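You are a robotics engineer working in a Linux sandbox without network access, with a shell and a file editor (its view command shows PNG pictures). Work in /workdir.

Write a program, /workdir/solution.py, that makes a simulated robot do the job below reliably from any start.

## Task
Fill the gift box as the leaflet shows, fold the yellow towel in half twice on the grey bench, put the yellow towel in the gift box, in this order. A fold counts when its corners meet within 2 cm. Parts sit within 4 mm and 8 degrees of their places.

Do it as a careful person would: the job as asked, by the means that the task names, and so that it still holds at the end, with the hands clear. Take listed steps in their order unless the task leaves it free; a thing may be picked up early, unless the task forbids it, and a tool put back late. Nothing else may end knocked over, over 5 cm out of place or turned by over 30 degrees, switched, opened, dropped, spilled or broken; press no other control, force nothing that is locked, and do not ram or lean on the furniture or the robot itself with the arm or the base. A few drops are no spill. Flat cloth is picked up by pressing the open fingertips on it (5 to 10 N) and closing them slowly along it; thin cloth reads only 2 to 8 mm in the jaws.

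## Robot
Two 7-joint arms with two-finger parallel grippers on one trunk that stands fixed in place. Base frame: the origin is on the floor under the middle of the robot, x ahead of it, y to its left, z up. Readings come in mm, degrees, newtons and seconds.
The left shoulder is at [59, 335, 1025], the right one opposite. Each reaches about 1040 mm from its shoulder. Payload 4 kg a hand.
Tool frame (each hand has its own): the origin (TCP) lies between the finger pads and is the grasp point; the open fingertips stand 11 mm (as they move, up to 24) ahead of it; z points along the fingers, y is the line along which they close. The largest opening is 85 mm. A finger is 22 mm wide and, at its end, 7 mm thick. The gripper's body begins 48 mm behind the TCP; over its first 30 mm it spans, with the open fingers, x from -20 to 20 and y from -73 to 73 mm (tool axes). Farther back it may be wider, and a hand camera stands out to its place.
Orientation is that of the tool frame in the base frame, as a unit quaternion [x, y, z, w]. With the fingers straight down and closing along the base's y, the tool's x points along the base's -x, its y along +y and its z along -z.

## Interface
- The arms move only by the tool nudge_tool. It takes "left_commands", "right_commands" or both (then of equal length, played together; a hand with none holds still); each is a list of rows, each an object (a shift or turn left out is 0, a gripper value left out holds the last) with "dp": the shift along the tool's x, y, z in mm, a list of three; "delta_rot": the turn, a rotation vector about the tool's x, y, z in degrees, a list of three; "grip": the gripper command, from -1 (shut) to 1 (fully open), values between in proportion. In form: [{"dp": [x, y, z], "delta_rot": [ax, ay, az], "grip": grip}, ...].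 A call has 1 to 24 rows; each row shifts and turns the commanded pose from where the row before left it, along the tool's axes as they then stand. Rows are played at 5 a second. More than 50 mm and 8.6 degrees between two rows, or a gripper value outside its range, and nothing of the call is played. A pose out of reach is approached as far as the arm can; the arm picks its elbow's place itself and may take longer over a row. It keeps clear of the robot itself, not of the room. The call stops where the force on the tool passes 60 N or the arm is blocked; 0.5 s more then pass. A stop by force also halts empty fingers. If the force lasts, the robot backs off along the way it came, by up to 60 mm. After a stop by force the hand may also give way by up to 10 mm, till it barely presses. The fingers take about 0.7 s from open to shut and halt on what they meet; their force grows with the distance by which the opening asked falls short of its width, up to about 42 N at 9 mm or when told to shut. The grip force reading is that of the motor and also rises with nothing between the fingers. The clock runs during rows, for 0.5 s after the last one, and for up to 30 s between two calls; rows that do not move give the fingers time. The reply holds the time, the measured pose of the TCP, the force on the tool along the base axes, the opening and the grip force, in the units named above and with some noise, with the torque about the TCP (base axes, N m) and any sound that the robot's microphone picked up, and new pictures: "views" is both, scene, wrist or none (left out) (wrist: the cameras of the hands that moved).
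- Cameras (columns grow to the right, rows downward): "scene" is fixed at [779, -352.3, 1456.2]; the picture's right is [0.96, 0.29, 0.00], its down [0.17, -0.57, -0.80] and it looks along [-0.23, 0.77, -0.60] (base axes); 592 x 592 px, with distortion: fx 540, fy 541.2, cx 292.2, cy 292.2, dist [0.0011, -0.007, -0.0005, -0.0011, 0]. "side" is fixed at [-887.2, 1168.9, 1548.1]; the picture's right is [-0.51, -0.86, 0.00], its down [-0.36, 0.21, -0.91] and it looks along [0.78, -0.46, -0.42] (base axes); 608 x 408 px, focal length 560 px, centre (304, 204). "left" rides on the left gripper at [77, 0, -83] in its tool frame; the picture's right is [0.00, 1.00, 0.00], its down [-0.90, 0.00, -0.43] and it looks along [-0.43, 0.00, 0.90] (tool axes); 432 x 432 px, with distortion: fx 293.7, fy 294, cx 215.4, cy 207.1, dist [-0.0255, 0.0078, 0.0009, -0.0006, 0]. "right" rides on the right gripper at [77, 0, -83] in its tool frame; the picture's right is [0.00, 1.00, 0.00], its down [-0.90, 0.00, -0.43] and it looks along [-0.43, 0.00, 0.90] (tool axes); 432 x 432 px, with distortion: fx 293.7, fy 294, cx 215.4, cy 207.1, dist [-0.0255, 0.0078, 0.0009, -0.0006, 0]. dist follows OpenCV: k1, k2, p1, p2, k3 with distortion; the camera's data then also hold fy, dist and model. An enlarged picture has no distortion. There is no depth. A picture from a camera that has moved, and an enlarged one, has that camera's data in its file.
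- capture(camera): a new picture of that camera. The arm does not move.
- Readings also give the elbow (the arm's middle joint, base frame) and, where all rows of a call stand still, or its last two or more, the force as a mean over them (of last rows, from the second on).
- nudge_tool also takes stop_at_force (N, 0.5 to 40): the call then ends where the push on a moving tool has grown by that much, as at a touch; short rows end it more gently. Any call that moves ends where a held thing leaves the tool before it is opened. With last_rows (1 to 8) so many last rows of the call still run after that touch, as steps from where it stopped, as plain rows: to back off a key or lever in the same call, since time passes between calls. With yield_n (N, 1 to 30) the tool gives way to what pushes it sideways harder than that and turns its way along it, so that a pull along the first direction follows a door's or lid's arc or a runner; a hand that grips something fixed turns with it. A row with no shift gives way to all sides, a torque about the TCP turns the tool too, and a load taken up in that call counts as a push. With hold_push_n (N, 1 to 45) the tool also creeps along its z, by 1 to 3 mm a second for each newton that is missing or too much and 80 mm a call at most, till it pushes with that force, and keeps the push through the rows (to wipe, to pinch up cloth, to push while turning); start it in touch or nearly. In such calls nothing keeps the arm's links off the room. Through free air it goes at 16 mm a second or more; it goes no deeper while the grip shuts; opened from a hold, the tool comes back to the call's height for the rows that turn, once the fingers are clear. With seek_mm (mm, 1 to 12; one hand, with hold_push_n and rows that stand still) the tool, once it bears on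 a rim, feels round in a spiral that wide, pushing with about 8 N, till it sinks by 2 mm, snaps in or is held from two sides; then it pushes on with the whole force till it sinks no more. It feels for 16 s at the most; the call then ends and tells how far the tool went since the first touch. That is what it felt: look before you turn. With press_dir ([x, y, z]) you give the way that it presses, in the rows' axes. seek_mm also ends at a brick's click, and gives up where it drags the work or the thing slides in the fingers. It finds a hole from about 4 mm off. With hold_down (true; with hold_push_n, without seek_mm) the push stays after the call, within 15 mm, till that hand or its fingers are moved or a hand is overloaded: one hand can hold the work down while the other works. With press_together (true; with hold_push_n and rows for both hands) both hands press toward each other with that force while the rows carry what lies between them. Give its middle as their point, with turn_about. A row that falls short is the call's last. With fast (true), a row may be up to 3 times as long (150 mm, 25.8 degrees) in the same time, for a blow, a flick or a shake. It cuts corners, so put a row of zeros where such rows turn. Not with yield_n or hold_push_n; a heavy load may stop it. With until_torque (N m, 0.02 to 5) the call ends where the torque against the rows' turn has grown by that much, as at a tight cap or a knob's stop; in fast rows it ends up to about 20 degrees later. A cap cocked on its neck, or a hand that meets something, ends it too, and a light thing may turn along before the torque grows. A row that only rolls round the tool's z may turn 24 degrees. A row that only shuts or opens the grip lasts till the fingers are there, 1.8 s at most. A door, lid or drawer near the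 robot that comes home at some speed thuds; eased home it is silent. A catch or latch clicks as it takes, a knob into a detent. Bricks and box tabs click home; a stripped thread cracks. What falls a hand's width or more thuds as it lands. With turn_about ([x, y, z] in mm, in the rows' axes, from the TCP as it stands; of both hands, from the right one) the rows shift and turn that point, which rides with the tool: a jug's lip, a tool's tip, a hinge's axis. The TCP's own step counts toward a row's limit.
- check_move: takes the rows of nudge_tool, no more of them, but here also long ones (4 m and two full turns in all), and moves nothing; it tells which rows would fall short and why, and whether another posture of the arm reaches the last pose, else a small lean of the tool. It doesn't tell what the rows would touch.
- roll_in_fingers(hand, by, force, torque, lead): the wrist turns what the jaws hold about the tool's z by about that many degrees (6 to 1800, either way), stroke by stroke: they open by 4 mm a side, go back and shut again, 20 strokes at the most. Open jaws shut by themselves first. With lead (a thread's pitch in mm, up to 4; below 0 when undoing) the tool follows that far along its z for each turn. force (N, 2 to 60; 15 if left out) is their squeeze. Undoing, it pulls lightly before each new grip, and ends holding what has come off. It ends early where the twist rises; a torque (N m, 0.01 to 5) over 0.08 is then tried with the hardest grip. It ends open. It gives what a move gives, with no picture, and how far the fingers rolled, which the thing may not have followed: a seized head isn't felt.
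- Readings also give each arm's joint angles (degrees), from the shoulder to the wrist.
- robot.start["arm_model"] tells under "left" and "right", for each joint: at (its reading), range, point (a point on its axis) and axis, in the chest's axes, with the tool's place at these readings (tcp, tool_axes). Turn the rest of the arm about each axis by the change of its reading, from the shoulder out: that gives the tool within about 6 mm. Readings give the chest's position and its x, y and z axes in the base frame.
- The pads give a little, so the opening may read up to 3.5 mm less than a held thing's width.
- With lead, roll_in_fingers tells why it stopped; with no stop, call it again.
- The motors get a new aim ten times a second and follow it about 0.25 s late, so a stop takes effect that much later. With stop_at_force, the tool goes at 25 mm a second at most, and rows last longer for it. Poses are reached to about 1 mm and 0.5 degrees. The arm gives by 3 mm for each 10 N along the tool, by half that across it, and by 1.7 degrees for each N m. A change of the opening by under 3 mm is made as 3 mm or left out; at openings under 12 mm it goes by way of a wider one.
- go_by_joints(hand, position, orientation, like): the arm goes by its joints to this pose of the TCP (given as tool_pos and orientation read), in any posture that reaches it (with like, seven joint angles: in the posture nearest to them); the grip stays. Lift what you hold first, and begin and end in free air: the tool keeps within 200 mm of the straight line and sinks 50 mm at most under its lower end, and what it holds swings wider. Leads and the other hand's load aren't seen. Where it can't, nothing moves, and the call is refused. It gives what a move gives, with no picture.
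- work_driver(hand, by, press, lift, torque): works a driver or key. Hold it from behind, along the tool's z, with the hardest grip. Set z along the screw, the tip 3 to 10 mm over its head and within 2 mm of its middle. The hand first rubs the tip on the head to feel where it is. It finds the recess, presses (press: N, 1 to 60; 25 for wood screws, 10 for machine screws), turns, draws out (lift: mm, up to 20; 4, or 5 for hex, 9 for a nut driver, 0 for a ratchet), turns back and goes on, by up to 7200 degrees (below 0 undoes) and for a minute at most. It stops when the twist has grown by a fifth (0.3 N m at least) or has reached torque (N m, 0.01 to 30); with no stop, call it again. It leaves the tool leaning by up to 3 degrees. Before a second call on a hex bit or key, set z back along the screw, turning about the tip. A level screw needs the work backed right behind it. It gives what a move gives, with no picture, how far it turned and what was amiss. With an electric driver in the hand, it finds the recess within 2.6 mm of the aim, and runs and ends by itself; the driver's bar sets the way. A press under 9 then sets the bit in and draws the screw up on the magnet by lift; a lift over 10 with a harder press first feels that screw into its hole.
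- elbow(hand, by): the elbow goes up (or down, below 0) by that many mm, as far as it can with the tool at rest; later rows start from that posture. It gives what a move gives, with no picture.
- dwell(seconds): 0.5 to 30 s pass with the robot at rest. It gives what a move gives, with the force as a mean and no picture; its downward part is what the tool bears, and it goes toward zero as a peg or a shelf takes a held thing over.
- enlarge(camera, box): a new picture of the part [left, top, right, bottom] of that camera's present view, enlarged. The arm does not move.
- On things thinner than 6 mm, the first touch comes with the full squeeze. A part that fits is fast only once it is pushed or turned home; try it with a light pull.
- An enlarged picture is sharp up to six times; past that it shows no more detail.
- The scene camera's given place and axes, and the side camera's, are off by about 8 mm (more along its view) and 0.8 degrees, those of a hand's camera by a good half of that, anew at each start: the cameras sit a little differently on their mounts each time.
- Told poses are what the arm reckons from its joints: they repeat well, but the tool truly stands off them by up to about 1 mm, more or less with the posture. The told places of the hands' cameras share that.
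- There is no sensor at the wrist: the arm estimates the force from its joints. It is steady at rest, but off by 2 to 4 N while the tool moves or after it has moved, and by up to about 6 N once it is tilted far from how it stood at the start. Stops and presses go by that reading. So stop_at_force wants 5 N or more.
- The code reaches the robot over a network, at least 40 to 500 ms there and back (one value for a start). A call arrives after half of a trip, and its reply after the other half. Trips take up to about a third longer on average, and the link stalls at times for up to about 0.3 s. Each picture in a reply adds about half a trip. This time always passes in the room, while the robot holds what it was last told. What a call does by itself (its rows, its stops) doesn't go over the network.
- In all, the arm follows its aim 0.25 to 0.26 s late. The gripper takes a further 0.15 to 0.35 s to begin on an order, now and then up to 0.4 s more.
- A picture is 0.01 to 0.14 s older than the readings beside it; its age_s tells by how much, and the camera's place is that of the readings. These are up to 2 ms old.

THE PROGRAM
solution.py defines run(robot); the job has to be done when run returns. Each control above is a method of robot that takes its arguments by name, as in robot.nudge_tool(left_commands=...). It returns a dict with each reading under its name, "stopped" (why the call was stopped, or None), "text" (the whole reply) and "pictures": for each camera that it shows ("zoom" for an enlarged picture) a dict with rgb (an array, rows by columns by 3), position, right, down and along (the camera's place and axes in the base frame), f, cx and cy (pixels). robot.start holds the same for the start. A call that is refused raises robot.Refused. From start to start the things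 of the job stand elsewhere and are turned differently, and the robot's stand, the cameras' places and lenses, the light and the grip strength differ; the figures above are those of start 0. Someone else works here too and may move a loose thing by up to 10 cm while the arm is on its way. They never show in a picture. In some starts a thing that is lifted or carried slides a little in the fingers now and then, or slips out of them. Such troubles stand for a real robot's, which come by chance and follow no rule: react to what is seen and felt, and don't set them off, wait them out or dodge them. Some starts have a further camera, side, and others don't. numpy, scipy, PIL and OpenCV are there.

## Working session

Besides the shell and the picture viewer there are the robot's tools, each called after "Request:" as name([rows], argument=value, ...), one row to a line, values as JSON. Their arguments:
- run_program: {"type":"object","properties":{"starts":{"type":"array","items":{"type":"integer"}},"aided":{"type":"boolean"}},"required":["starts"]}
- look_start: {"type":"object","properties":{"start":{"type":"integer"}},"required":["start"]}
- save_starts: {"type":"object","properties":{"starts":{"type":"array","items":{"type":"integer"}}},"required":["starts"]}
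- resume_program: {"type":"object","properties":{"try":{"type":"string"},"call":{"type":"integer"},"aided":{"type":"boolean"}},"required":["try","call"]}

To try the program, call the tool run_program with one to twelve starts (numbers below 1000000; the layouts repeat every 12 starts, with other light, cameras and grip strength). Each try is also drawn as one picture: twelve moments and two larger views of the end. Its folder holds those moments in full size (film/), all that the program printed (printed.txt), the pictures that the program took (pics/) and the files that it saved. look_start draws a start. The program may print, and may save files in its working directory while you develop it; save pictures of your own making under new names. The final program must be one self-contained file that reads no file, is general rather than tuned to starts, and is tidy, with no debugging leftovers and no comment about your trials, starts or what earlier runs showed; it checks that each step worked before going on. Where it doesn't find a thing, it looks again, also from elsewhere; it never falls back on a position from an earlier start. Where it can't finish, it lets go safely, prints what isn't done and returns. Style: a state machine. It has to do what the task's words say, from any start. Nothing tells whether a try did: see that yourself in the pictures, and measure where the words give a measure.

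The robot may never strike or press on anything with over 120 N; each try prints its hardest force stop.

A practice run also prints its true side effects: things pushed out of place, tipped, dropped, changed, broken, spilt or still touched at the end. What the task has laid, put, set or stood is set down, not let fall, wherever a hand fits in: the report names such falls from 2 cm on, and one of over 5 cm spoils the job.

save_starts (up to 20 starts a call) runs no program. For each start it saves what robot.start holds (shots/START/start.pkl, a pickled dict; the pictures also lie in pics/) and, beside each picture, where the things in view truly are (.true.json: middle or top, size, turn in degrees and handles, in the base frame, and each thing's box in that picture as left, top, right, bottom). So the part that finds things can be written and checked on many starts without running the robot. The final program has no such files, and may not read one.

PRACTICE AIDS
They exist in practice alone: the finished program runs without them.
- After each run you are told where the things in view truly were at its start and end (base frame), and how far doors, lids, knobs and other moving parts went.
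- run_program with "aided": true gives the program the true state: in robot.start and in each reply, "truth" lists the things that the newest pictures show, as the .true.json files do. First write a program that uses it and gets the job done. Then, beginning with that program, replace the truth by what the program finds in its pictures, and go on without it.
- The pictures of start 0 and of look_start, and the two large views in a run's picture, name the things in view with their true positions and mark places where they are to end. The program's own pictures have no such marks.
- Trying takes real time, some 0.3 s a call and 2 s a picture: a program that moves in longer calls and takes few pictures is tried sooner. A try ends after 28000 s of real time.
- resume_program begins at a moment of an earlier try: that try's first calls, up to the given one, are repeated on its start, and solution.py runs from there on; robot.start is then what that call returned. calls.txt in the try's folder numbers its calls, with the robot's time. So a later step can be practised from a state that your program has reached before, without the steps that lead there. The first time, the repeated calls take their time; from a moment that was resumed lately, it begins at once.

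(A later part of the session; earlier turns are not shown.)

```bash
cd /workdir/dev; cat m_geo.py m_rig.py
```

```text
import math

import cv2
import numpy as np
from scipy import ndimage, optimize
from scipy.spatial.transform import Rotation

UP = np.array([0.0, 0.0, 1.0])


# ---------------------------------------------------------------- geometry

def norm(v):
    return float(np.linalg.norm(v))


def unit(v):
    v = np.asarray(v, float)
    return v / (np.linalg.norm(v, axis=-1, keepdims=True) + 1e-12)


def level(v):
    """The horizontal part of a vector."""
    return np.array([v[0], v[1], 0.0])


def at_height(p, z):
    return np.array([p[0], p[1], z], float)


def heading(deg):
    return np.array([math.cos(math.radians(deg)), math.sin(math.radians(deg)), 0.0])


def azimuth(v):
    return math.degrees(math.atan2(v[1], v[0]))


def wrap(deg):
    return (deg + 180.0) % 360.0 - 180.0


def from_rotvec(rad):
    return cv2.Rodrigues(np.asarray(rad, float))[0]


def to_rotvec(R):
    return Rotation.from_matrix(R).as_rotvec()


def turn(axis, deg):
    return from_rotvec(unit(axis) * math.radians(deg))


def angle_between(a, b):
    return math.degrees(math.acos(np.clip(unit(a) @ unit(b), -1, 1)))


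def turn_between(Ra, Rb):
    return math.degrees(math.acos(np.clip((np.trace(Ra.T @ Rb) - 1) / 2, -1, 1)))


def frame(z, x):
    """The axes (as columns) with this z and with x as near as can be to the given one."""
    z = unit(z)
    x = unit(np.asarray(x, float) - z * (z @ x))
    return np.column_stack([x, np.cross(z, x), z])


def tool_down(camera_side, lean=0.0, towards=None):
    """Fingers down, the camera on the side with this azimuth; the fingers then lean by `lean` degrees."""
    R = frame(-UP, heading(camera_side))
    return turn(np.cross(heading(camera_side if towards is None else towards), UP), lean) @ R


class Pose:
    """A rigid placement: a position in mm and axes as columns."""

    def __init__(self, p, R=None):
        self.p = np.array(p, float)
        self.R = np.eye(3) if R is None else np.array(R, float)

    def __mul__(self, other):
        return Pose(self.p + self.R @ other.p, self.R @ other.R)

    def inverse(self):
        return Pose(-self.R.T @ self.p, self.R.T)

    def apply(self, points):
        return np.asarray(points, float) @ self.R.T + self.p

    def local(self, points):
        return (np.asarray(points, float) - self.p) @ self.R

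    def shifted(self, d):
        return Pose(self.p + d, self.R)

    def backed(self, mm):
        return Pose(self.p - mm * self.R[:, 2], self.R)

    def nudged(self, x):
        """Shifted by x[:3] (mm) and turned about its own origin by x[3:] (rad), in the outer axes."""
        return Pose(self.p + x[:3], from_rotvec(x[3:6]) @ self.R)

    def towards(self, other, t):
        return Pose(self.p + t * (other.p - self.p), self.R @ from_rotvec(t * to_rotvec(self.R.T @ other.R)))


# ---------------------------------------------------------------- cameras

class View:
    """One picture with its camera."""

    def __init__(self, picture, camera, base, mount, tool=None):
        self.camera, self.rgb, self.tool = camera, np.ascontiguousarray(picture["rgb"]), tool
        axes = np.column_stack([picture["right"], picture["down"], picture["along"]])
        self.told, self.mount = base * Pose(picture["position"], Rotation.from_matrix(axes).as_matrix()), mount
        self.f = np.array([picture["f"], picture.get("fy", picture["f"])], float)
        self.c = np.array([picture["cx"], picture["cy"]], float)
        self.dist = np.array(picture.get("dist", np.zeros(5)), float)
        self.size = np.array(self.rgb.shape[1::-1])
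        self.cache = {}

    @property
    def pose(self):
        return self.told * Pose(self.mount[:3], from_rotvec(self.mount[3:]))

    def bend(self, n):
        k1, k2, p1, p2, k3 = self.dist
        x, y = n[..., 0], n[..., 1]
        r2 = np.minimum(x * x + y * y, 2.0)
        k = 1 + r2 * (k1 + r2 * (k2 + r2 * k3))
        return np.stack([x * k + 2 * p1 * x * y + p2 * (r2 + 2 * x * x),
                         y * k + p1 * (r2 + 2 * y * y) + 2 * p2 * x * y], axis=-1)

    def project(self, points, pose=None):
        q = (pose or self.pose).local(points)
        n = q[..., :2] / np.maximum(q[..., 2:], 1.0)
        return (self.bend(n) if self.dist.any() else n) * self.f + self.c

    def rays(self, pixels):
        seen = (np.asarray(pixels, float) - self.c) / self.f
        n = seen.copy()
        for _ in range(3):
            n += seen - self.bend(n)
        return unit(np.concatenate([n, np.ones(n.shape[:-1] + (1,))], axis=-1) @ self.pose.R.T)

    def on_level(self, pixels, z):
        rays, eye = self.rays(pixels), self.pose.p
        return eye + rays * ((z - eye[2]) / np.minimum(rays[..., 2], -1e-3))[..., None]

    def inside(self, pixels, margin=0.0):
        return ((pixels >= margin) & (pixels <= self.size - 1 - margin)).all(axis=-1)

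    def pixels_per_mm(self, point):
        return self.f[0] / max(self.pose.local(point)[2], 1.0)


# ---------------------------------------------------------------- the robot

class Trouble(Exception):
    """A step did not work; the message says what was seen or felt."""


class Arm:
    def __init__(self, rig, name):
        self.rig, self.name = rig, name
        self.kin = Kinematics(rig.robot.start["arm_model"][name], rig.base * Pose(rig.readings["chest position"]))
        self.opening = 85.0

    def read(self, what):
        return np.array(self.rig.readings[f"{self.name}_{what}"], float)

    @property
    def pose(self):
        return self.rig.base * Pose(self.read("tool_pos"), Rotation.from_quat(self.read("orientation")).as_matrix())

    def misses(self, pose):
        return norm(self.pose.p - pose.p) > 22 or turn_between(self.pose.R, pose.R) > 6

    @property
    def joints(self):
        return self.read("joint angles")

    @property
    def width(self):
        return float(self.read("width"))

    @property
    def force(self):
        return self.rig.base.R @ self.read("force")


class Rig:
    """The robot's controls in the bench's frame: x along its front edge, y away from the robot, z up from its top."""

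    def __init__(self, robot, bench):
        self.robot, self.readings, self.base = robot, dict(robot.start), bench.inverse()
        self.left, self.right = Arm(self, "left"), Arm(self, "right")
        self.mounts = {name: np.zeros(6) for name in ("left", "right", "scene", "side")}
        self.lenses = {name: View(p, name, self.base, self.mounts[name]) for name, p in robot.start["pictures"].items()}

    def call(self, control, **arguments):
        reply = getattr(self.robot, control)(**arguments)
        self.readings.update(reply)
        return reply

    def rows(self, paths, speed, spin):
        """Rows that take each arm through its poses, all arms in step; also the pose after each row."""
        rows, poses = {arm: [] for arm in paths}, {arm: [arm.pose] for arm in paths}
        for goals in zip(*paths.values()):
            legs = {arm: (poses[arm][-1], goal) for arm, goal in zip(paths, goals)}
            count = max(max(norm(b.p - a.p) * 5 / speed, turn_between(a.R, b.R) * 5 / spin) for a, b in legs.values())
            count = max(1, math.ceil(count - 1e-6))
            for arm, (a, b) in legs.items():
                for i in range(count):
                    poses[arm].append(a.towards(b, (i + 1) / count) if i + 1 < count else b)
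                    step = poses[arm][-2].inverse() * poses[arm][-1]
                    rows[arm].append({"dp": step.p.tolist(), "delta_rot": np.degrees(to_rotvec(step.R)).tolist()})
        return rows, poses

    def move(self, paths, speed=240.0, spin=41.0, opening=None, **options):
        """Moves the arms along straight legs ({arm: [poses]}, mm/s, deg/s); returns why it stopped, or None."""
        rows, poses = self.rows(paths, speed, spin)
        if opening is not None:
            for arm in paths:
                rows[arm][0]["grip"], arm.opening = grip_command(opening), opening
        total = len(next(iter(rows.values())))
        size = math.ceil(total / math.ceil(total / 24))
        for i in range(0, total, size):
            reply = self.call("nudge_tool", **{f"{a.name}_commands": rows[a][i:i + size] for a in paths}, **options)
            due = {arm: poses[arm][min(i + size, total)] for arm in paths}
            if not reply["stopped"] and any(arm.misses(due[arm]) for arm in paths):
                self.call("dwell", seconds=1.0)
            if reply["stopped"] or any(arm.misses(due[arm]) for arm in paths):
                return reply["stopped"] or "fell short"
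        return None

    def swing(self, arm, pose, like):
        """Goes to a pose in free air by the joints."""
        told = self.base.inverse() * pose
        return self.call("go_by_joints", hand=arm.name, position=told.p.tolist(),
                         orientation=Rotation.from_matrix(told.R).as_quat().tolist(), like=[float(a) for a in like])["stopped"]

    def go(self, paths, **options):
        """A move that has to come to its end."""
        why = self.move(paths, **options)
        if why:
            raise Trouble(f"a move was cut short ({why})")

    def travel(self, arm, goal, then=(), opening=None):
        """Goes through free air to the goal, in a posture from which the poses after it can be followed."""
        ahead = densely([goal, *then])
        best = arm.kin.follow(ahead, arm.joints)
        if best is None:
            raise Trouble(f"the {arm.name} arm cannot reach the place")
        straight = arm.kin.follow(densely([arm.pose, goal]) + ahead[1:], arm.joints, bound=True)
        if straight and np.abs(straight[1][-1] - best[1][-1]).max() < 60:
            if not self.move({arm: [goal]}, opening=opening):
                return
        best = arm.kin.follow(densely([aloft(goal), goal]) + ahead[1:], arm.joints) or best
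        if arm.pose.p[2] < SAFE_HEIGHT - 5:
            self.move({arm: [aloft(arm.pose)]})
        if self.swing(arm, aloft(goal), best[1][0]):
            raise Trouble(f"the {arm.name} arm was stopped on its way")
        self.go({arm: [goal]}, opening=opening)

    def grip(self, arms, *openings, **options):
        """Sets the fingers to each of the openings in turn."""
        rows = [{"grip": grip_command(mm)} for mm in openings]
        for arm in arms:
            arm.opening = openings[-1]
        return self.call("nudge_tool", **{f"{arm.name}_commands": rows for arm in arms}, **options)["stopped"]

    def tool_of(self, camera):
        return getattr(self, camera).pose if camera in ("left", "right") else None

    def look(self, camera):
        picture = self.call("capture", camera=camera)["pictures"][camera]
        self.lenses[camera] = View(picture, camera, self.base, self.mounts[camera], self.tool_of(camera))
        return self.lenses[camera]

    def look_at(self, camera, point, radius):
        """An enlarged picture of the ball with this centre and radius."""
        lens = self.lenses[camera]
        pose = lens.pose if self.tool_of(camera) is None else self.tool_of(camera) * HAND_CAMERA
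        middle, side = lens.project(point, pose), 2 * radius * lens.f[0] / max(pose.local(point)[2], 30.0)
        side = float(np.clip(side, lens.size.min() / 6, lens.size.min()))
        corner = np.clip(middle - side / 2, 0, lens.size - side)
        box = [int(v) for v in (*corner, *(corner + side))]
        picture = self.call("enlarge", camera=camera, box=box)["pictures"]["zoom"]
        return View(picture, camera, self.base, self.mounts[camera], self.tool_of(camera))


HAND_CAMERA = Pose([77.0, 0.0, -83.0], frame([-0.431, 0.0, 0.902], [0.0, 1.0, 0.0]))


SAFE_HEIGHT = 230.0


def aloft(pose):
    """The pose drawn back and up to where the arm may swing freely."""
    way = unit(UP - pose.R[:, 2])
    return pose.shifted(way * max(0.0, SAFE_HEIGHT - pose.p[2]) / way[2])


def densely(poses):
    """The path through the poses, in steps that the arm's postures can be followed along."""
    path = [poses[0]]
    for a, b in zip(poses, poses[1:]):
        count = math.ceil(max(norm(b.p - a.p) / 70, turn_between(a.R, b.R) / 18, 0.5))
        path += [a.towards(b, (i + 1) / count) for i in range(count)]
    return path


def grip_command(mm):
    return float(np.clip(mm / 42.5 - 1, -1, 1))
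```

```bash
cd /workdir/dev; cat m_cloth.py; cat e23.py
```

```text
# ---------------------------------------------------------------- handling the towel

ALONG, AWAY = heading(0), heading(90)
SINGLE_LAYER = 6.2
PARKED = Pose([260.0, -230.0, 280.0], tool_down(100, 10))


def finger_reach(opening):
    """How far the fingertips stand ahead of the tool's origin."""
    return 24 - 13 * (opening / 85) ** 2.6


def fingertip(R):
    """The lowest edge of the shut fingertips, in the tool's frame."""
    return np.array([np.clip(-63 * R[2, 0], -11, 11), 0.0, 24.0])


def touching(arm, touch, R, about=None, span=708.0):
    """The pose with the fingertips at `touch`, leaned from R about the axis no more than the arm's reach demands."""
    about = np.cross(level(touch - arm.kin.shoulder), UP) if about is None else about
    for lean in sorted(range(-85, 86), key=abs):
        leaned = turn(about, lean) @ R
        pose = Pose(touch - leaned @ fingertip(leaned), leaned)
        if leaned[2, 2] < 0 and 258 < arm.kin.span(pose) < span:
            return pose
    raise Trouble(f"the {arm.name} hand cannot reach the towel")


class Pinch:
    """Where and how a hand takes up cloth: the pose at the touch, the opening, and its drift per mm of closing."""

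    def __init__(self, pose, opening, drift=np.zeros(3), clear=20.0):
        self.pose, self.opening, self.drift, self.clear = pose, opening, drift, clear

    @classmethod
    def at_corner(cls, arm, tip, camera_side, lean=0.0):
        R = tool_down(camera_side, lean)
        pose = touching(arm, at_height(tip.p + 16 * tip.inward, 0), R, R[:, 1], 712)
        return cls(pose, 48.0, R[:, 1] * np.clip(1.41 * R[:, 1] @ tip.inward, -1, 1) * 0.42, 22.0 if tip.flaw < 1 else 45.0)

    @classmethod
    def across(cls, arm, edge, inward, R, about, bite=38.0, drift=0.0, clear=20.0):
        """One finger comes down beside the edge, the other one `bite` inside it."""
        pose = touching(arm, at_height(edge + inward * (bite - 12) / 2, 0), R, about, 718)
        return cls(pose, bite + 12, inward * drift, clear)


class Cloth:
    """Both hands' work on the towel, in the free lane between the board and the box."""

    def __init__(self, rig, board_edge, box_edge):
        self.rig, self.left, self.right = rig, rig.left, rig.right
        self.bounds = board_edge, box_edge
        self.lane = Pose([min(max(box_edge - 200, board_edge + 150, -10), box_edge - 165), 0.0, 0.0])

    def spot(self, x, y, z):
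        return self.lane.apply([x, y, z])

    def grasp(self, arm):
        return arm.pose.apply(fingertip(arm.pose.R))

    def apart(self):
        return norm(self.grasp(self.left) - self.grasp(self.right))

    def holding(self, *arms):
        if any(arm.width < 1.3 for arm in arms):
            raise Trouble("the towel slipped from the fingers")

    def stand_by(self):
        """The right hand waits before the bench with the front of the lane in its camera's view."""
        pose = Pose(self.spot(175, -60, 170), tool_down(135, 38))
        if self.right.misses(pose):
            self.rig.travel(self.right, pose, opening=50.0)

    def survey(self, x=0.0, y=110.0, z=4.0):
        self.rig.travel(self.left, Pose(self.spot(x, y, 300), tool_down(90, 18)), opening=85.0)
        return outline(self.rig.look("left"), z)

    def make_room(self):
        self.rig.travel(self.left, Pose(self.spot(-280, 130, 280), tool_down(90, 10)))

    def pinch(self, pinches, push=7.0):
        rig = self.rig
        for arm, pinch in pinches.items():
            rig.travel(arm, pinch.pose.shifted((pinch.clear + 55) * UP), [pinch.pose], opening=pinch.opening)
        rig.go({arm: [pinch.pose.shifted(pinch.clear * UP)] for arm, pinch in pinches.items()})
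        rows = {}
        for arm, pinch in pinches.items():
            rig.move({arm: [pinch.pose.backed(finger_reach(pinch.opening) - 24).shifted(-3 * UP)]}, speed=25, stop_at_force=5)
            openings = [*np.linspace(pinch.opening, 12, 7), 0.0]
            rows[f"{arm.name}_commands"] = [
                {"grip": grip_command(b), "dp": (pinch.pose.R.T @ pinch.drift * (a - max(b, 6)) + [0, 0, 0.01]).tolist()}
                for a, b in zip(openings, openings[1:])] + [{}] * 3
        rig.call("nudge_tool", **rows, hold_push_n=push)
        for arm in pinches:
            arm.opening = 0.0
            note('PINCH', arm.name, 'w', arm.width, self.grasp(arm).round(), 'lean', angle_between(arm.pose.R[:, 2], -UP), near_corner(rig, self.grasp(arm)))  #D
        self.holding(*pinches)

    def let_go(self, *arms):
        self.rig.grip(arms, 50.0)
        self.withdraw(*arms)

    def withdraw(self, *arms):
        self.rig.move({arm: [arm.pose.backed(45).shifted(15 * UP), arm.pose.backed(70).shifted(60 * UP)] for arm in arms})

    def two_hands(self, frame, left_x, right_x, way, speed=180.0, facing=40.0):
        """Both hands carry the towel through (y, z, left lean, right lean), their cameras turned inward by `facing`."""
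        ahead, axis = azimuth(frame.R[:, 1]), frame.R[:, 0]
        left = [touching(self.left, frame.apply([left_x, y, z]), tool_down(ahead - facing, lean, ahead), axis) for y, z, lean, _ in way]
        right = [touching(self.right, frame.apply([right_x, y, z]), tool_down(ahead + facing, lean, ahead), axis, 712) for y, z, _, lean in way]
        self.rig.go({self.left: left, self.right: right}, speed=speed)
        self.holding(self.left, self.right)

    def set_down(self):
        """Lowers whatever the hands hold into the lane and lets go."""
        held = [arm for arm in (self.left, self.right) if arm.opening == 0 and arm.width > 1.3]
        for arm in (self.left, self.right):
            if arm not in held and arm.pose.p[2] < 140:
                self.let_go(arm)
        if self.right not in held:
            self.stand_by()
        if held:
            if self.left not in held:
                self.make_room()
            ways = {}
            for arm in held:
                x = 0 if len(held) == 1 else 90 if arm is self.right else -90
                high = max(self.grasp(arm)[2], 60)
                ways[arm] = [touching(arm, self.spot(x, y, z), tool_down(90)) for y, z in ((100, high), (190, 45))]
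            self.rig.move(ways, speed=150.0)
            self.let_go(*held)

    # Opening out

    def free_tips(self, ring):
        return [t for t in tips(ring) if -10 < t.p[1] < 335 and t.angle < 150 and self.bounds[0] + 5 < t.p[0] < self.bounds[1] - 30]

    def tell(self, found):  #D
        held = self.grasp(self.right)  #D
        note('TIPS', ' '.join(f'({t.p[0]:.0f},{t.p[1]:.0f} f{t.flaw:.1f} d{norm(t.p - held):.0f} {near_corner(self.rig, t.p)})' for t in found))  #D

    def pinch_left(self, tip, low=20.0, high=160.0, lean=0.0):
        side = np.clip(wrap(azimuth(tip.inward) - 90) + 90, low, high)
        return {self.left: Pinch.at_corner(self.left, tip, side, lean)}

    def pinch_right(self, tip):
        outward = azimuth(tip.p - self.right.kin.shoulder)
        return {self.right: Pinch.at_corner(self.right, tip, outward + np.clip(wrap(azimuth(tip.inward) - outward), -2, 18))}

    def pinch_top(self, ring):
        R = tool_down(90)
        return {self.left: Pinch(touching(self.left, at_height(ring.mean(axis=0), 0), R, R[:, 1]), 42.0, clear=55.0)}

    def one_hand(self, way, speed=200.0):
        """The left hand carries the towel along the lane through (y, z)."""
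        self.rig.go({self.left: [touching(self.left, self.spot(-15, y, z), tool_down(60, 8, 90)) for y, z in way]}, speed=speed)
        self.holding(self.left)

    def wipe_end(self, short):
        """The left hand draws the hanging towel over the bench's edge, so that its lowest corner trails; returns that tip."""
        self.rig.go({self.left: [self.left.pose.shifted(130 * UP)]})
        self.one_hand([(130, 400), (60, 520), (-70, 520), (-70, 170)], 240.0)
        note('HANG', corners(self.rig).round())  #D
        for stage in [(150, 130), (200, 170), (255, 200), (335, 200)][0 if short else 1:]:
            self.one_hand([stage], 160.0)
            ring = outline(self.rig.look("right"), 4.0)
            if ring[:, 1].min() > 12:
                break
        found = [t for t in self.free_tips(ring) if t.p[1] < min(ring[:, 1].min() + 30, 185)]
        self.tell(found)  #D
        if not found:
            raise Trouble("no end of the towel lies free")
        return min(found, key=lambda t: t.p[1] + 5 * min(t.flaw, 4))

    def stretch(self):
        """Lifts the towel in both hands and draws them apart until it pulls; returns how far apart they are."""
        self.rig.go({arm: [arm.pose.shifted(60 * UP)] for arm in (self.left, self.right) if arm.pose.p[2] < 150})
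        width = max(self.apart(), 190.0)
        self.two_hands(self.lane, 140 - width, 140, [(110, 300, 0, 40), (60, 440, 5, 38)])
        if width < 450:
            away = self.left.pose.shifted((455 - width) * -ALONG)
            why = self.rig.move({self.left: [away]}, speed=24.0, stop_at_force=5)
            note('TAUT', width, self.apart(), why and why[:7], self.left.width, self.right.width, corners(self.rig).round())  #D
            if why:
                self.rig.move({self.left: [self.left.pose.shifted(8 * ALONG)]})
        self.holding(self.left, self.right)
        return self.apart()

    def lay_wide(self, width):
        """Wipes the stretched towel over the bench's edge, lays its hanging corners in front and frees the left hand."""
        depth = np.interp(width, [300, 455], [330, 215])
        self.two_hands(self.lane, 160 - width, 160, [(-65, 400, 0, 25), (-65, depth - 70, 0, 15)], 200.0)
        self.two_hands(self.lane, 160 - width, 160, [(170, depth - 80, 0, 40), (235, depth - 145, 0, 45)], 150.0)
        self.rig.go({self.left: [touching(self.left, self.spot(max(180 - width, -170), 265, 55), tool_down(60))]}, speed=150.0)
        self.let_go(self.left)

    def next_corner(self):
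        """The corner that shares a short hem with the one in the right hand, if it lies free."""
        held = self.grasp(self.right)
        found = [t for t in self.free_tips(self.survey(-20)) if t.p[1] < held[1] - 50]
        self.tell(found)  #D
        found = [t for t in found if 170 < norm(t.p - held) < SHORT + 5 and t.p[0] < held[0] - 70 and t.flaw < 2.5]
        return min(found, key=lambda t: t.flaw, default=None)

    def lay_aside(self):
        self.rig.go({self.right: [touching(self.right, self.spot(120, 230, 45), tool_down(120))]})
        self.let_go(self.right)

    def lay_flat(self, width):
        """Wipes the towel, held by a short hem, over the bench's edge and lays it down with the other hem in front."""
        half = width / 2
        self.two_hands(self.lane, -half, half, [(-60, 440, 15, 35), (-60, 290, 10, 25), (90, 255, 15, 35), (235, 215, 20, 55),
                                                (270, 155, 20, 62), (230, 135, 15, 55), (185, 85, 5, 45), (170, 35, 0, 42)], 150.0)
        self.let_go(self.left, self.right)

    def slide(self, spot, shift):
        """The left hand's shut fingertips press on the towel and draw it over the bench."""
        arm, R = self.left, tool_down(90)
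        pose = touching(arm, at_height(spot, 0), R)
        self.rig.travel(arm, pose.shifted(60 * UP), [pose], opening=20.0)
        self.rig.go({arm: [pose.shifted(35 * UP)]})
        self.rig.move({arm: [pose.shifted(-3 * UP)]}, speed=25.0, stop_at_force=5)
        self.rig.move({arm: [arm.pose.shifted(shift)]}, speed=50.0, hold_push_n=4)
        self.rig.move({arm: [arm.pose.shifted(70 * UP)]})

    # Folding

    def lower_hem(self, expected):
        """The frame at the middle of the hem that lies on the bench, from its left corner as the left hand's camera sees it."""
        corner = expected.apply([-SHORT / 2, 0, 0])
        found = [t for t in tips(outline(self.rig.look("left"), 4.0)) if norm(level(t.p - corner)) < 55 and t.flaw < 3]
        if not found:
            raise Trouble("the towel's lower hem is not where it was laid")
        tip = min(found, key=lambda t: t.flaw)
        hem = tip.paths[0][4:int(min(tip.runs[0], 120) / 2)]
        along = np.linalg.svd(hem - hem.mean(axis=0))[2][0]
        along = unit(level(along * np.sign(along[0])))
        return Pose(at_height(tip.p + along * SHORT / 2, 0), turn(UP, azimuth(along)))

    def fold_once(self, a, b):
        """Takes the near hem by its ends a and b, lays the other hem in front and folds the first one down on it."""
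        along = unit(level(b - a))
        inward = np.cross(UP, along)
        ahead = azimuth(inward)
        self.pinch({self.left: Pinch.across(self.left, a + 14 * along, inward, tool_down(ahead - 90, 2, ahead), inward),
                    self.right: Pinch.across(self.right, b - 14 * along, inward, tool_down(ahead + 90, 2, ahead), along)})
        if max(self.left.width, self.right.width) > SINGLE_LAYER + 0.6:
            raise Trouble("the near edge of the towel is not a single layer")
        half = self.apart() / 2
        self.two_hands(self.lane, -half, half, [(50, 50, 0, 10), (50, 200, 0, 30), (10, 400, 15, 35), (-60, 400, 15, 25)], 200.0, 90.0)
        self.two_hands(self.lane, -half, half, [(-60, 270, 10, 15), (90, 235, 20, 35), (242, 225, 30, 60), (270, 150, 30, 65),
                                                (205, 160, 25, 55), (170, 145, 15, 45), (125, 105, 0, 35)], 150.0, 90.0)
        hem = self.lower_hem(Pose(self.spot(0, 20, 0)))
        note('HEM', hem.apply([[-140, 0, 0], [140, 0, 0]])[:, :2].round(), corners(self.rig).round())  #D
        self.two_hands(hem, -half - 8, half - 8, [(65, 60, 0, 25), (38, 24, 0, 20)], 110.0, 90.0)
        self.slip_out([self.left, self.right], hem.R @ [0, -20, 12], 50.0)

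    def slip_out(self, arms, shift, opening):
        """Opens the fingers while they move off the cloth's edge, and lifts them."""
        self.rig.move({arm: [arm.pose.shifted(shift * [0.4, 0.4, 0.25]), arm.pose.shifted(shift)] for arm in arms}, speed=40.0, opening=opening)
        self.rig.move({arm: [arm.pose.shifted(40 * UP), arm.pose.shifted(40 * UP).backed(55)] for arm in arms})

    def fold_again(self, sheet):
        """Takes the right edge of the folded towel in both hands and lays it on the left one."""
        frame, (width, length) = sheet.frame, sheet.size
        inward, ahead = -frame.R[:, 0], frame.R[:, 1]

        def axes(tilt, lean):
            return turn(frame.R[:, 0], lean) @ tool_down(azimuth(ahead), tilt, azimuth(inward))

        far, near = frame.apply([width, length - 24, 0]), frame.apply([width, 14, 0])
        self.pinch({self.left: Pinch.across(self.left, far, inward, axes(7, 0), inward, drift=0.5),
                    self.right: Pinch.across(self.right, near, inward, axes(7, 20), inward, drift=0.5)})
        half = width / 2
        shy = np.clip(-0.2 * (frame.p[0] + 140), 0, 10)
        way = [(45, 25, 5, 5, 25), (80, 70, 0, 0, 30), (half, half - 38, 0, 5, 33), (half + 45, 75, 0, 10 + shy, 32), (width - 52, 42, 0, 15 + shy, 30)]
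        self.rig.go({self.left: [touching(self.left, far + d * inward + z * UP, axes(tilt, 0), inward) for d, z, tilt, _, _ in way],
                     self.right: [touching(self.right, near + d * inward + z * UP, axes(tilt, lean), inward, 716) for d, z, _, tilt, lean in way]},
                    speed=100.0)
        self.holding(self.left, self.right)
        self.slip_out([self.left, self.right], 45 * inward + 5 * UP, 55.0)

    def carry(self, stack, bay):
        """Takes the folded towel by its open end and lays it along the box's bay, given as the frame of its floor."""
        arm, width = self.left, stack.size[0]
        self.rig.travel(self.right, PARKED)
        inward, grip = stack.frame.R[:, 1], 0.42 * width
        ahead = azimuth(inward)
        self.pinch({arm: Pinch.across(arm, stack.frame.apply([grip, 0, 0]), inward, tool_down(ahead - 90, 16, ahead), inward,
                                      bite=48.0, drift=0.5, clear=32.0)}, push=8.0)
        skew = 90 - angle_between(arm.pose.R[:, 0], UP)
        start = self.grasp(arm)
        self.rig.go({arm: [touching(arm, start + [0, 0, z] + d * inward, turn(inward, -skew) @ tool_down(ahead - 90, tilt, ahead), inward)
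                           for d, z, tilt in ((15, 45, 10), (70, 150, 5), (120, 260, 0))]}, speed=110.0)
        self.holding(arm)
        note('LIFTED', arm.width, skew, corners(self.rig).round())  #D
        if bay.R[:, 1] @ (bay.p - arm.kin.shoulder) < 0:
            bay = Pose(bay.p, bay.R @ turn(UP, 180))
        ahead = azimuth(bay.R[:, 1])
        way = [touching(arm, bay.apply([grip - width / 2, y, z]), tool_down(ahead - 90, tilt, ahead), span=716)
               for y, z, tilt in ((95, 290, 0), (105, 185, 0), (70, 150, 0), (5, 100, 0), (-35, 62, 3), (-52, 32, 5))]
        self.rig.travel(arm, way[0], way[1:])
        self.holding(arm)
        self.rig.go({arm: way[1:2]}, speed=110.0)  #D
        note('OVER', bay.local(corners(self.rig)).round(), angle_between(arm.pose.R[:, 2], -UP)); self.rig.look_at('scene', bay.p + 80 * UP, 220)  #D
        self.rig.go({arm: way[1:]}, speed=110.0)
        self.slip_out([arm], bay.R @ [0, -18, 14], 58.0)
        note('LAID', bay.local(corners(self.rig)).round()); self.rig.look_at('scene', bay.p, 200)  #D
def run(robot):
    rig = Rig(robot, BENCH)
    if 'scene' not in rig.lenses: rig.look('scene')
    s = Cloth(rig, *true_bounds(rig)); note('MIDDLE', s.lane.p[0], np.array(s.bounds))
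    box = truth(rig, 'gift box'); bay = rig.base * Pose(at_height(box['centre'], 744), turn(UP, box['yaw'])) * Pose([49, 0, 0])
    state, rounds = 'open', 0
    while robot.clock < LIMIT + 70 * (state != 'open'):
        try:
            s.stand_by(); ring = s.survey(z=dict(open=4, once=9, twice=14)[state]); note('STATE', state, corners(rig).round())
            if state != 'open':
                o = Oblong(ring); note('OBLONG', o.frame.p, azimuth(o.frame.R[:, 0]), o.size, o.overall, str(round(o.fill, 3)))
                if state == 'once': s.fold_again(o); state = 'twice'; continue
                s.carry(o, bay); return
            hem = near_hem(ring); found = s.free_tips(ring); s.tell(found)
            if hem:
                note('HEM', np.array(hem))
                if hem[1][1] < 42: s.fold_once(*hem); state = 'once'
                else:
                    mid = (hem[0] + hem[1]) / 2; s.slide(mid + 35 * AWAY, level(s.spot(0, 22, 0) - at_height([mid[0], hem[1][1]], 0)))
                continue
            rounds += 1; top = not found or rounds % 4 == 0
            s.pinch(s.pinch_top(ring) if top else s.pinch_left(min(found, key=lambda t: t.flaw)))
            s.pinch(s.pinch_right(s.wipe_end(top)))
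            for turn_ in range(3):
                width = s.stretch()
                if width < SHORT + 5 and turn_: s.lay_flat(width); break
                s.lay_wide(width); tip = s.next_corner() if turn_ < 2 else None
                if tip is None: s.lay_aside(); break
                s.pinch(s.pinch_left(tip, 140, 150, -15))
        except (Trouble, robot.Refused) as e:
            note('TROUBLE', e); s.set_down(); state = 'open'
LIMIT = 170
```

```bash
cd /workdir; cat dev/m_out.py dev/d_exp.py dev/d_rec.py dev/lib.py; cat dev/lg dev/mk dev/cl dev/pk
```

```text
# ---------------------------------------------------------------- seeing the towel

SHORT, LONG = 280.0, 420.0


def balanced(view):
    """The picture as floats, with the colour cast taken out."""
    if "balanced" not in view.cache:
        rgb = cv2.GaussianBlur(view.rgb, (0, 0), 0.7).astype(np.float32)
        total = rgb.sum(axis=2) + 20
        grey = rgb[((rgb.max(axis=2) - rgb.min(axis=2)) / total < 0.07) & (total > 200) & (rgb.max(axis=2) < 250)]
        if len(grey) > 500:
            cast = np.median(grey / grey.mean(axis=1, keepdims=True), axis=0)
            rgb /= cast
        view.cache["balanced"] = rgb
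    return view.cache["balanced"]


def towel_mask(view):
    r, g, b = np.moveaxis(balanced(view), 2, 0)
    depth, hue = (g - b) / (g + 15), (g - b) / np.maximum(r - b, 1.0)
    sure = (depth > 0.5) & (hue > 0.55) & (hue < 1.4)
    likely = sure | ((depth > 0.2) & (hue > 0.68) & (hue < 1.4))
    likely |= (depth > 0.17) & (hue > 0.55) & (hue < 1.4) & (ndimage.distance_transform_edt(~ndimage.binary_opening(likely)) < 6)
    labels, n = ndimage.label(cv2.morphologyEx(likely.astype(np.uint8), cv2.MORPH_OPEN, np.ones((3, 3))))
    votes = np.bincount(labels[sure & (labels > 0)], minlength=2)
    if votes.max() < 60:
        raise Trouble("the towel is not in view")
    return ndimage.binary_fill_holes(labels == votes.argmax())


def contour(mask):
    return max(cv2.findContours(mask.astype(np.uint8), cv2.RETR_EXTERNAL, cv2.CHAIN_APPROX_NONE)[0], key=len)[:, 0].astype(float)


def resample(points, step):
    closed = np.vstack([points, points[:1]])
    s = np.concatenate([[0], np.cumsum(np.linalg.norm(np.diff(closed, axis=0), axis=1))])
    t = np.arange(0, s[-1], step)
    return np.column_stack([np.interp(t, s, closed[:, i]) for i in range(points.shape[1])])


def outline(view, z):
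    points = view.on_level(ndimage.gaussian_filter1d(contour(towel_mask(view)), 1.2, axis=0, mode="wrap"), z)
    if cv2.contourArea(points[:, :2].astype(np.float32), oriented=True) < 0:
        points = points[::-1]
    return resample(points, 2.0)


class Tip:
    """A convex corner of an outline, with the two edges that leave it."""

    def __init__(self, ring, i):
        self.edges, self.runs, self.paths, middles, self.bend = [], [], [], [], 0.0
        for way in (1, -1):
            path = ring[(i + way * np.arange(min(170, len(ring) // 2))) % len(ring)]
            near = path[3:17]
            d = np.linalg.svd(near - near.mean(axis=0))[2][0]
            d = d * np.sign(d @ (near[-1] - near[0]))
            self.bend = max(self.bend, np.abs((near - near.mean(axis=0)) @ np.cross(UP, d)).max())
            n = 17
            while n < len(path):
                chord = unit(path[n] - path[3])
                if np.abs((path[3:n] - path[3]) @ np.cross(UP, chord)).max() > 2.0 + 0.05 * n:
                    break
                n += 1
            self.edges.append(d), self.runs.append(2.0 * max(n - 3, 10)), self.paths.append(path), middles.append(near.mean(axis=0))
        self.angle = angle_between(*self.edges)
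        t = np.linalg.lstsq(np.column_stack([self.edges[0], -self.edges[1]]), middles[1] - middles[0], rcond=None)[0]
        self.p = middles[0] + t[0] * self.edges[0]
        self.blunt = norm(self.p - ring[i])
        if self.blunt > 5:
            self.p = ring[i]
        self.inward = unit(unit(self.paths[0][14] - self.p) + unit(self.paths[1][14] - self.p))
        self.flaw = abs(self.angle - 90) / 12 + max(0, self.blunt - 2.5) / 2 + max(0, self.bend - 0.8) / 1.0


def tips(ring):
    ahead, behind = unit(np.roll(ring, -8, axis=0) - ring), unit(ring - np.roll(ring, 8, axis=0))
    bend = np.degrees(np.arctan2(np.cross(behind, ahead)[:, 2], (behind * ahead).sum(axis=1)))
    peaks = np.flatnonzero((bend == ndimage.maximum_filter1d(bend, 13, mode="wrap")) & (bend > 45))
    return [Tip(ring, i) for i in peaks]


def near_end(ring):
    """The tips at the left and the right end of the side of the outline that faces the robot."""
    front = [t for t in tips(ring) if t.p[1] < ring[:, 1].min() + 110]
    if not front:
        return None, None
    return min(front, key=lambda t: 0.7 * t.p[1] + t.p[0]), min(front, key=lambda t: 0.7 * t.p[1] - t.p[0])


def near_hem(ring):
    """The ends of a whole short hem that lies flat and faces the robot, or None."""
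    a, b = near_end(ring)
    if a is None or not SHORT - 20 < norm(b.p - a.p) < SHORT + 25:
        return None
    hem = Pose(a.p, turn(UP, azimuth(b.p - a.p)))
    x, y, _ = hem.local(ring).T
    front = (x > 20) & (x < SHORT - 20) & (y < 50)
    sides = [(y > 15) & (y < 80) & (np.abs(x - end) < 60) for end in (0, SHORT)]
    if min(side.sum() for side in sides) < 15 or np.ptp(y[front]) > 14 or max(np.ptp(x[side]) for side in sides) > 20:
        return None
    slope, start = np.polyfit(x[front], y[front], 1)
    ends = [np.median(x[side & (y < 45)]) for side in sides]
    return [hem.apply([end, start + slope * end, 0]) for end in ends] if abs(ends[1] - ends[0] - SHORT) < 14 else None


class Oblong:
    """The rectangle that fits an outline: its frame at the near left corner, its size, and how well it is filled."""

    def __init__(self, ring):
        flat = ring[:, :2].astype(np.float32)
        R = turn(UP, (cv2.minAreaRect(flat)[2] + 45) % 90 - 45)
        for _ in range(2):
            local = ring @ R
            low, high = local.min(axis=0), local.max(axis=0)
            inner = (local > low + 0.12 * (high - low)) & (local < high - 0.12 * (high - low))
            lower = local < (low + high) / 2
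            sides = [[local[inner[:, 1 - i] & (lower[:, i] == first)] for first in (True, False)] for i in (0, 1)]
            slopes = [np.polyfit(side[:, 1 - i], side[:, i], 1)[0] * (1 if i else -1) for i in (0, 1) for side in sides[i]]
            R, fitted = R @ turn(UP, math.degrees(np.median(slopes))), R
        low, high = ([np.median(sides[i][k][:, i]) for i in (0, 1)] for k in (0, 1))
        self.frame, self.size = Pose(fitted @ [*low, 0.0], fitted), np.subtract(high, low)
        self.overall = np.ptp(local[:, :2], axis=0)
        self.fill = cv2.contourArea(flat) / self.overall.prod()

BENCH = Pose(510 * heading(45) + 740 * UP, turn(UP, -45))
def truth(rig, name, key='centre'):
    for t in rig.readings.get('truth', []):
        if t['name'] == name and key in t: return t
def corners(rig):
    t = truth(rig, 'yellow towel')
    return None if t is None else rig.base.apply(t['own_corners'])
def near_corner(rig, p):
    C = corners(rig)
    if C is None: return None
    i = int(np.argmin(np.linalg.norm(C - p, axis=1))); return f'c{i}{(C[i] - p).round().astype(int).tolist()}'
def true_rect(rig, t):
    P = rig.base * Pose(t.get('centre', t.get('top')), turn(UP, t['yaw']))
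    return P.apply([[a * t['size'][0] / 2, b * t['size'][1] / 2, 0] for a, b in ((-1, -1), (1, -1), (1, 1), (-1, 1))])
def true_bounds(rig):
    c = true_rect(rig, truth(rig, 'gift box')); e = np.vstack([np.linspace(c[i], c[i - 1], 60) for i in range(4)]); b = e[e[:, 1] < 270, 0].min(); k = truth(rig, 'keepsake board')
    k = true_rect(rig, k)[:, 0].max() if k else b - 410
    return k, b


import pickle, time as _time, traceback
class Recorder:
    def __init__(s, robot):
        s._r, s.start, s.Refused, s.log, s.n = robot, robot.start, robot.Refused, [], 0
        s.log.append(('start', {}, s.strip(robot.start))); s.t0 = _time.time()
        s.f = open('log.txt', 'w'); s.clock = 0
    def strip(s, r):
        r = dict(r); r['pictures'] = {k: {a: b for a, b in p.items() if a != 'rgb'} for k, p in r.get('pictures', {}).items()}
        return r
    def note(s, *a):
        s.f.write(f'[{s.n} {s.clock:.1f}] ' + ' '.join(str(np.round(x, 1).tolist()) if isinstance(x, (np.ndarray, float)) else str(x) for x in a) + '\n'); s.f.flush()
    def __getattr__(s, name):
        def f(**kw):
            t = _time.time()
            try: r = getattr(s._r, name)(**kw)
            except s.Refused as e:
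                s.note('REFUSED', name, str(e)[:300]); raise
            s.n += 1; s.clock = r.get('clock', s.clock)
            s.log.append((name, kw, s.strip(r)))
            hands = [h for h in ('left', 'right') if h + '_commands' in kw or kw.get('hand') == h]
            msg = ' '.join(f"{h[0]}{r[h+'_tool_pos']} w{r[h+'_width']} F{r[h+'_force']} J{[round(a) for a in r[h+'_joint angles']]}" for h in hands if h + '_tool_pos' in r)
            opt = {k: v for k, v in kw.items() if not k.endswith('commands') and k not in ('position', 'orientation', 'like', 'hand')}
            s.note('  .', name[:5], opt or '', msg, r['stopped'] or '', r.get('sound', '') or '', f'({_time.time()-t:.0f}s)')
            odd = [l for l in r['text'].split('\n') if not l.startswith(('clock', 'left_', 'right_', 'chest', 'taken')) and 'joints allow' not in l and 'times; it' not in l and l != r['stopped']]
            if odd: s.note('  !', odd)
            return r
        return f
    def save(s):
        s.note('real', _time.time() - s.t0)
        pickle.dump(s.log, open('log.pkl', 'wb'))
note = None
def run(robot, _run=run):
    global note
    rec = Recorder(robot); note = rec.note
    try: _run(rec)
    except Exception:
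        rec.note(traceback.format_exc()); print(traceback.format_exc()[-80:])
    finally: rec.save()
import pickle, glob, json, sys, os
def load(*mods):
    g = sys._getframe(1).f_globals
    for m in mods: exec(compile(open(f'/workdir/dev/{m}.py').read(), m, 'exec'), g)
def pic(path):
    import cv2, numpy as np
    d = json.load(open(path[:-4] + '.json')); d['rgb'] = cv2.imread(path)[..., ::-1].copy(); return d
def views(run, cam=None):
    """(call number, picture dict, reply) of each captured picture of a run"""
    d = glob.glob(f'/workdir/runs/{run}')[0]; log = pickle.load(open(d + '/log.pkl', 'rb'))
    caps = [(i, c, r) for i, (n, k, r) in enumerate(log) if i for c in r['pictures']]
    fs = [f for f in sorted(glob.glob(d + '/pics/*.png')) if '/000_' not in f]
    return {i: (pic(f), r) for f, (i, c, r) in zip(fs, caps) if cam in (None, c)}
#!/bin/bash
r=$1; shift; cd /workdir
for d in $(ls -d runs/${r}_*); do echo == $d; grep -v '  \. \|^  File\|^    \|^$\|^Traceback' $d/log.txt | grep "${1:-.}" | sed 's/\.0\b//g; s/, /,/g' | cut -c1-${2:-170}; done
#!/bin/sh
cd /workdir/dev; cat m_geo.py m_kin.py m_rig.py d_exp.py "$@" d_rec.py > ../solution.py; python3 -m py_compile ../solution.py; date
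#!/usr/bin/env python3
"""cl RUNDIR from to : compact call list in the bench frame"""
import sys; sys.path.insert(0,'/workdir/dev')
from lib import *
load('m_geo','d_exp')
log=pickle.load(open(glob.glob(f'/workdir/runs/{sys.argv[1]}')[0]+'/log.pkl','rb'))
for i,(n,k,r) in enumerate(log):
    if not int(sys.argv[2])<=i<=int(sys.argv[3]): continue
    o=f"{i} {r.get('clock',0):.1f} {n[:5]} "
    for h in('left','right'):
        if h+'_commands' in k or k.get('hand')==h:
            R=BENCH.R.T@Rotation.from_quat(r[h+'_orientation']).as_matrix()
            o+=f"{h[0].upper()}{BENCH.local(r[h+'_tool_pos']).round().astype(int).tolist()} ln{angle_between(R[:,2],-UP):.0f} w{r[h+'_width']} J{[round(a) for a in r[h+'_joint angles']]} ".replace(', ',',')
            if len(sys.argv)>4: o+=f"F{(BENCH.R.T@r[h+'_force']).round().astype(int).tolist()} "
    b=[t for t in r.get('truth',[]) if t['name']=='gift box' and 'centre' in t]
    print(o,(r.get('stopped') or '')[:90],b and BENCH.local(b[0]['centre']).round().astype(int)[:2].tolist() or '')
#!/usr/bin/env python3
"""pk COLS SIZE RUN sel... : sel = cam:index list, e.g. left:-2 zoom:0 ; one row per start"""
import sys,glob
sys.path.insert(0,'/workdir/dev'); from mont import mont
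import numpy as np,os
os.chdir('/workdir'); fs=[]
for d in sorted(glob.glob(f'runs/{sys.argv[3]}*')):
    for s in sys.argv[4:]:
        c,i=s.split(':'); l=[f for f in sorted(glob.glob(f'{d}/pics/*_{c}.png')) if '/000_' not in f]
        try: fs.append(l[int(i)])
        except IndexError: fs.append(np.zeros((10,10,3),np.uint8))
mont(fs,'v/a.png',int(sys.argv[1]),int(sys.argv[2]))
```

```bash
cd /workdir; ls runs | tail -8; for s in 1 11 10; do echo "== $s"; grep '^\[[0-9. ]*\] [A-Z]\|Err\|Trou' runs/028_start$s/log.txt | grep -v "stops so far" | cut -c1-210 | sed 's/^\[\([0-9]*\) [0-9.]*\]/\1/' | tail -22; done
```

```text
027_start4
027_start7
028_start1
028_start10
028_start11
028_start5
028_start6
028_start8
== 1
37 TIPS (-73,54 f0.3 d364 c1[5, -3, -1]) (115,77 f0.6 d209 c3[5, -4, -1])
41 PINCH left w 4.4 [121.0, 103.0, 3.0] lean 15.1 c3[13, -11, 3]
44 TAUT 190.0 234.1 stopped 4.0 3.6 [[215.0, 54.0, 450.0], [240.0, 72.0, 82.0], [-34.0, 56.0, 69.0], [-20.0, 61.0, 438.0]]
52 STATE open [[202.0, 118.0, 10.0], [211.0, 57.0, 3.0], [-66.0, 62.0, 3.0], [-64.0, 153.0, 8.0]]
52 TIPS (-65,312 f0.2 d503 c3[2, -159, 4]) (-69,66 f0.5 d367 c2[3, -4, -1]) (206,61 f0.5 d187 c1[5, -4, -1]) (218,292 f2.5 d375 c0[-16, -174, 6])
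52 HEM [[-70.1, 61.7, 4.0], [206.5, 57.1, 4.0]]
59 STATE open [[209.0, 92.0, 9.0], [221.0, 32.0, 3.0], [-57.0, 25.0, 3.0], [-58.0, 115.0, 8.0]]
59 TIPS (-65,274 f0.4 d476 c3[7, -159, 4]) (-60,29 f0.1 d349 c2[3, -4, -1]) (211,34 f2.5 d170 c1[10, -2, -1]) (213,269 f2.1 d355 c0[-4, -176, 5])
59 HEM [[-59.4, 25.3, 4.0], [216.5, 31.8, 4.0]]
65 PINCH left w 6.4 [-45.0, 41.0, 3.0] lean 2.4 c2[-8, -1, 5]
65 PINCH right w 4.4 [202.0, 49.0, 3.0] lean 6.6 c1[16, -2, 4]
69 HEM [[-64.0, 49.0], [215.0, 26.0]] [[203.0, 27.0, 3.0], [214.0, 120.0, 108.0], [-54.0, 125.0, 110.0], [-70.0, 46.0, 3.0]]
75 STATE once [[203.0, 27.0, 3.0], [210.0, 24.0, 7.0], [-59.0, 31.0, 3.0], [-72.0, 46.0, 3.0]]
75 OBLONG [-73.2, 37.4, 0.0] -1.7 [282.3, 208.2] [288.0, 213.3] 0.958
81 PINCH left w 7.5 [182.0, 215.0, 7.0] lean 6.9 c0[0, -181, -4]
81 PINCH right w 7.2 [175.0, 48.0, 3.0] lean 21.5 c0[7, -14, 0]
87 STATE twice [[-59.0, 34.0, 26.0], [-89.0, 34.0, 6.0], [-58.0, 30.0, 3.0], [-71.0, 46.0, 3.0]]
87 OBLONG [-90.1, 37.2, 0.0] -1.7 [153.9, 208.6] [156.7, 211.4] 0.953
92 PINCH left w 12.7 [-24.0, 80.0, 10.0] lean 16.0 c2[-27, -15, 0]
93 LIFTED 11.2 -0.6 [[-52.0, 210.0, 312.0], [-77.0, 175.0, 282.0], [-47.0, 187.0, 271.0], [-63.0, 194.0, 281.0]]
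95 OVER [[-49.0, 101.0, 221.0], [-57.0, 78.0, 176.0], [-27.0, 92.0, 179.0], [-46.0, 96.0, 185.0]] 28.7
99 LAID [[-47.0, -102.0, 22.0], [-75.0, -96.0, 3.0], [-44.0, -106.0, 3.0], [-61.0, -82.0, 3.0]]
== 11
15 TIPS (47,15 f0.5 d209 c1[-1, 1, 0])
19 PINCH right w 4.1 [43.0, 34.0, 1.0] lean 12.2 c1[2, -14, 14]
22 TAUT 340.7 456.2 None 3.7 3.7 [[-91.0, 51.0, 299.0], [160.0, 44.0, 448.0], [24.0, 54.0, 231.0], [-310.0, 48.0, 445.0]]
29 TIPS (32,69 f0.0 d227 c2[7, 3, -1])
33 PINCH left w 3.7 [41.0, 98.0, 3.0] lean 14.6 c2[10, -10, 0]
36 TAUT 203.7 238.5 stopped 3.3 3.7 [[156.0, 107.0, 55.0], [149.0, 41.0, 445.0], [-89.0, 63.0, 435.0], [-98.0, 133.0, 67.0]]
44 STATE open [[139.0, 15.0, 3.0], [144.0, 139.0, 9.0], [-117.0, 164.0, 12.0], [-139.0, 30.0, 3.0]]
44 TIPS (-138,289 f1.0 d492 c2[21, -125, 8]) (-145,28 f0.2 d368 c3[7, 2, -1]) (133,12 f0.0 d164 c0[6, 3, -1]) (150,281 f0.5 d366 c1[-6, -142, 5])
44 HEM [[-145.2, 23.7, 4.0], [131.9, 10.0, 4.0]]
50 PINCH left w 4.1 [-130.0, 37.0, 3.0] lean 2.5 c3[-7, -1, 1]
50 PINCH right w 4.4 [118.0, 28.0, 2.0] lean 5.7 c0[19, -2, 3]
54 HEM [[-113.0, -15.0], [167.0, -15.0]] [[158.0, 122.0, 101.0], [171.0, -7.0, 3.0], [-106.0, -18.0, 0.0], [-117.0, 126.0, 107.0]]
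60 STATE once [[162.0, -4.0, 9.0], [173.0, -9.0, 3.0], [-102.0, -26.0, -1.0], [-113.0, 1.0, 9.0]]
60 OBLONG [-115.3, -30.6, 0.0] 3.3 [276.6, 214.4] [289.5, 263.2] 0.8
66 PINCH left w 8.1 [117.0, 173.0, 6.0] lean 7.0 c0[10, -176, 11]
66 PINCH right w 7.8 [121.0, 3.0, 4.0] lean 21.9 c1[11, -7, -2]
72 STATE twice [[-144.0, -8.0, 5.0], [-132.0, -21.0, 16.0], [-119.0, -22.0, 1.0], [-127.0, 8.0, 5.0]]
72 OBLONG [-149.9, -30.3, 0.0] 0.3 [151.9, 217.0] [158.1, 226.7] 0.899
77 PINCH left w 9.2 [-85.0, 15.0, 8.0] lean 28.6 c2[-26, -6, -2]
78 LIFTED 9.2 -24.0 [[-145.0, 137.0, 295.0], [-125.0, 144.0, 311.0], [-111.0, 127.0, 264.0], [-126.0, 132.0, 272.0]]
80 OVER [[-53.0, 97.0, 171.0], [-51.0, 98.0, 202.0], [-10.0, 103.0, 171.0], [-28.0, 105.0, 169.0]] 28.7
84 LAID [[-60.0, -76.0, 3.0], [-50.0, -91.0, 17.0], [-24.0, -98.0, 7.0], [-38.0, -67.0, 3.0]]
== 10
15 TIPS (76,63 f0.2 d244 c1[0, 6, -1])
19 PINCH right w 3.6 [75.0, 83.0, 0.0] lean 19.1 c1[2, -8, 14]
23 TAUT 295.3 453.7 None 4.0 3.6 [[-65.0, 94.0, 271.0], [208.0, 47.0, 452.0], [21.0, 126.0, 351.0], [-238.0, 112.0, 438.0]]
30 TIPS (-118,136 f0.0 d364 c0[4, -2, -1])
36 STATE open [[-114.0, 134.0, 3.0], [250.0, 252.0, 3.0], [60.0, 232.0, 3.0], [-160.0, 240.0, 24.0]]
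36 TIPS (-183,292 f1.1 d562 c3[23, -52, 20]) (-118,136 f0.3 d427 c0[4, -2, -1])
40 PINCH left w 4.0 [-111.0, 151.0, 2.0] lean 0.3 c0[-5, -12, 11]
42 HANG [[49.0, -77.0, 181.0], [-1.0, -48.0, -191.0], [100.0, -21.0, -290.0], [-10.0, -11.0, -39.0]]
48 TIPS (67,18 f0.1 d232 c2[2, 6, -1])
52 PINCH right w 4.0 [86.0, 40.0, 2.0] lean 11.1 c2[1, -8, 2]
56 TAUT 330.7 456.2 None 4.0 4.0 [[-255.0, 54.0, 450.0], [130.0, 60.0, 334.0], [210.0, 51.0, 439.0], [-56.0, 63.0, 306.0]]
63 TIPS (-105,91 f0.2 d365 c3[6, -1, -1]) (141,161 f0.4 d129 c1[6, -1, -1])
69 STATE open [[-231.0, 324.0, 19.0], [146.0, 159.0, 3.0], [248.0, 235.0, 32.0], [-99.0, 90.0, 3.0]]
69 TIPS (-213,334 f0.2 d612 c0[-18, -10, 15]) (-104,91 f0.3 d398 c3[5, -2, -1]) (141,160 f0.1 d275 c1[5, -1, -1]) (207,305 f5.4 d389 c2[42, -71, 28])
73 PINCH left w 4.0 [135.0, 175.0, 2.0] lean 0.5 c1[7, -20, 3]
75 HANG [[83.0, -119.0, -192.0], [48.0, -73.0, 156.0], [42.0, -80.0, -72.0], [93.0, 3.0, -298.0]]
81 TIPS (110,23 f0.2 d206 c3[2, 5, -1])
85 PINCH right w 3.6 [105.0, 41.0, 1.0] lean 11.3 c3[3, -12, 9]
89 TAUT 333.3 455.9 None 3.6 3.1 [[74.0, 66.0, 229.0], [-249.0, 50.0, 429.0], [-15.0, 28.0, 331.0], [214.0, 48.0, 446.0]]
96 TIPS (78,69 f0.1 d230 c0[5, -1, -1])
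100 PINCH left w 4.0 [87.0, 97.0, 2.0] lean 15.0 c0[11, -10, 2]
103 TAUT 206.0 234.9 stopped 3.6 2.9 [[-29.0, 63.0, 439.0], [-62.0, 127.0, 75.0], [194.0, 90.0, 45.0], [209.0, 46.0, 447.0]]
```

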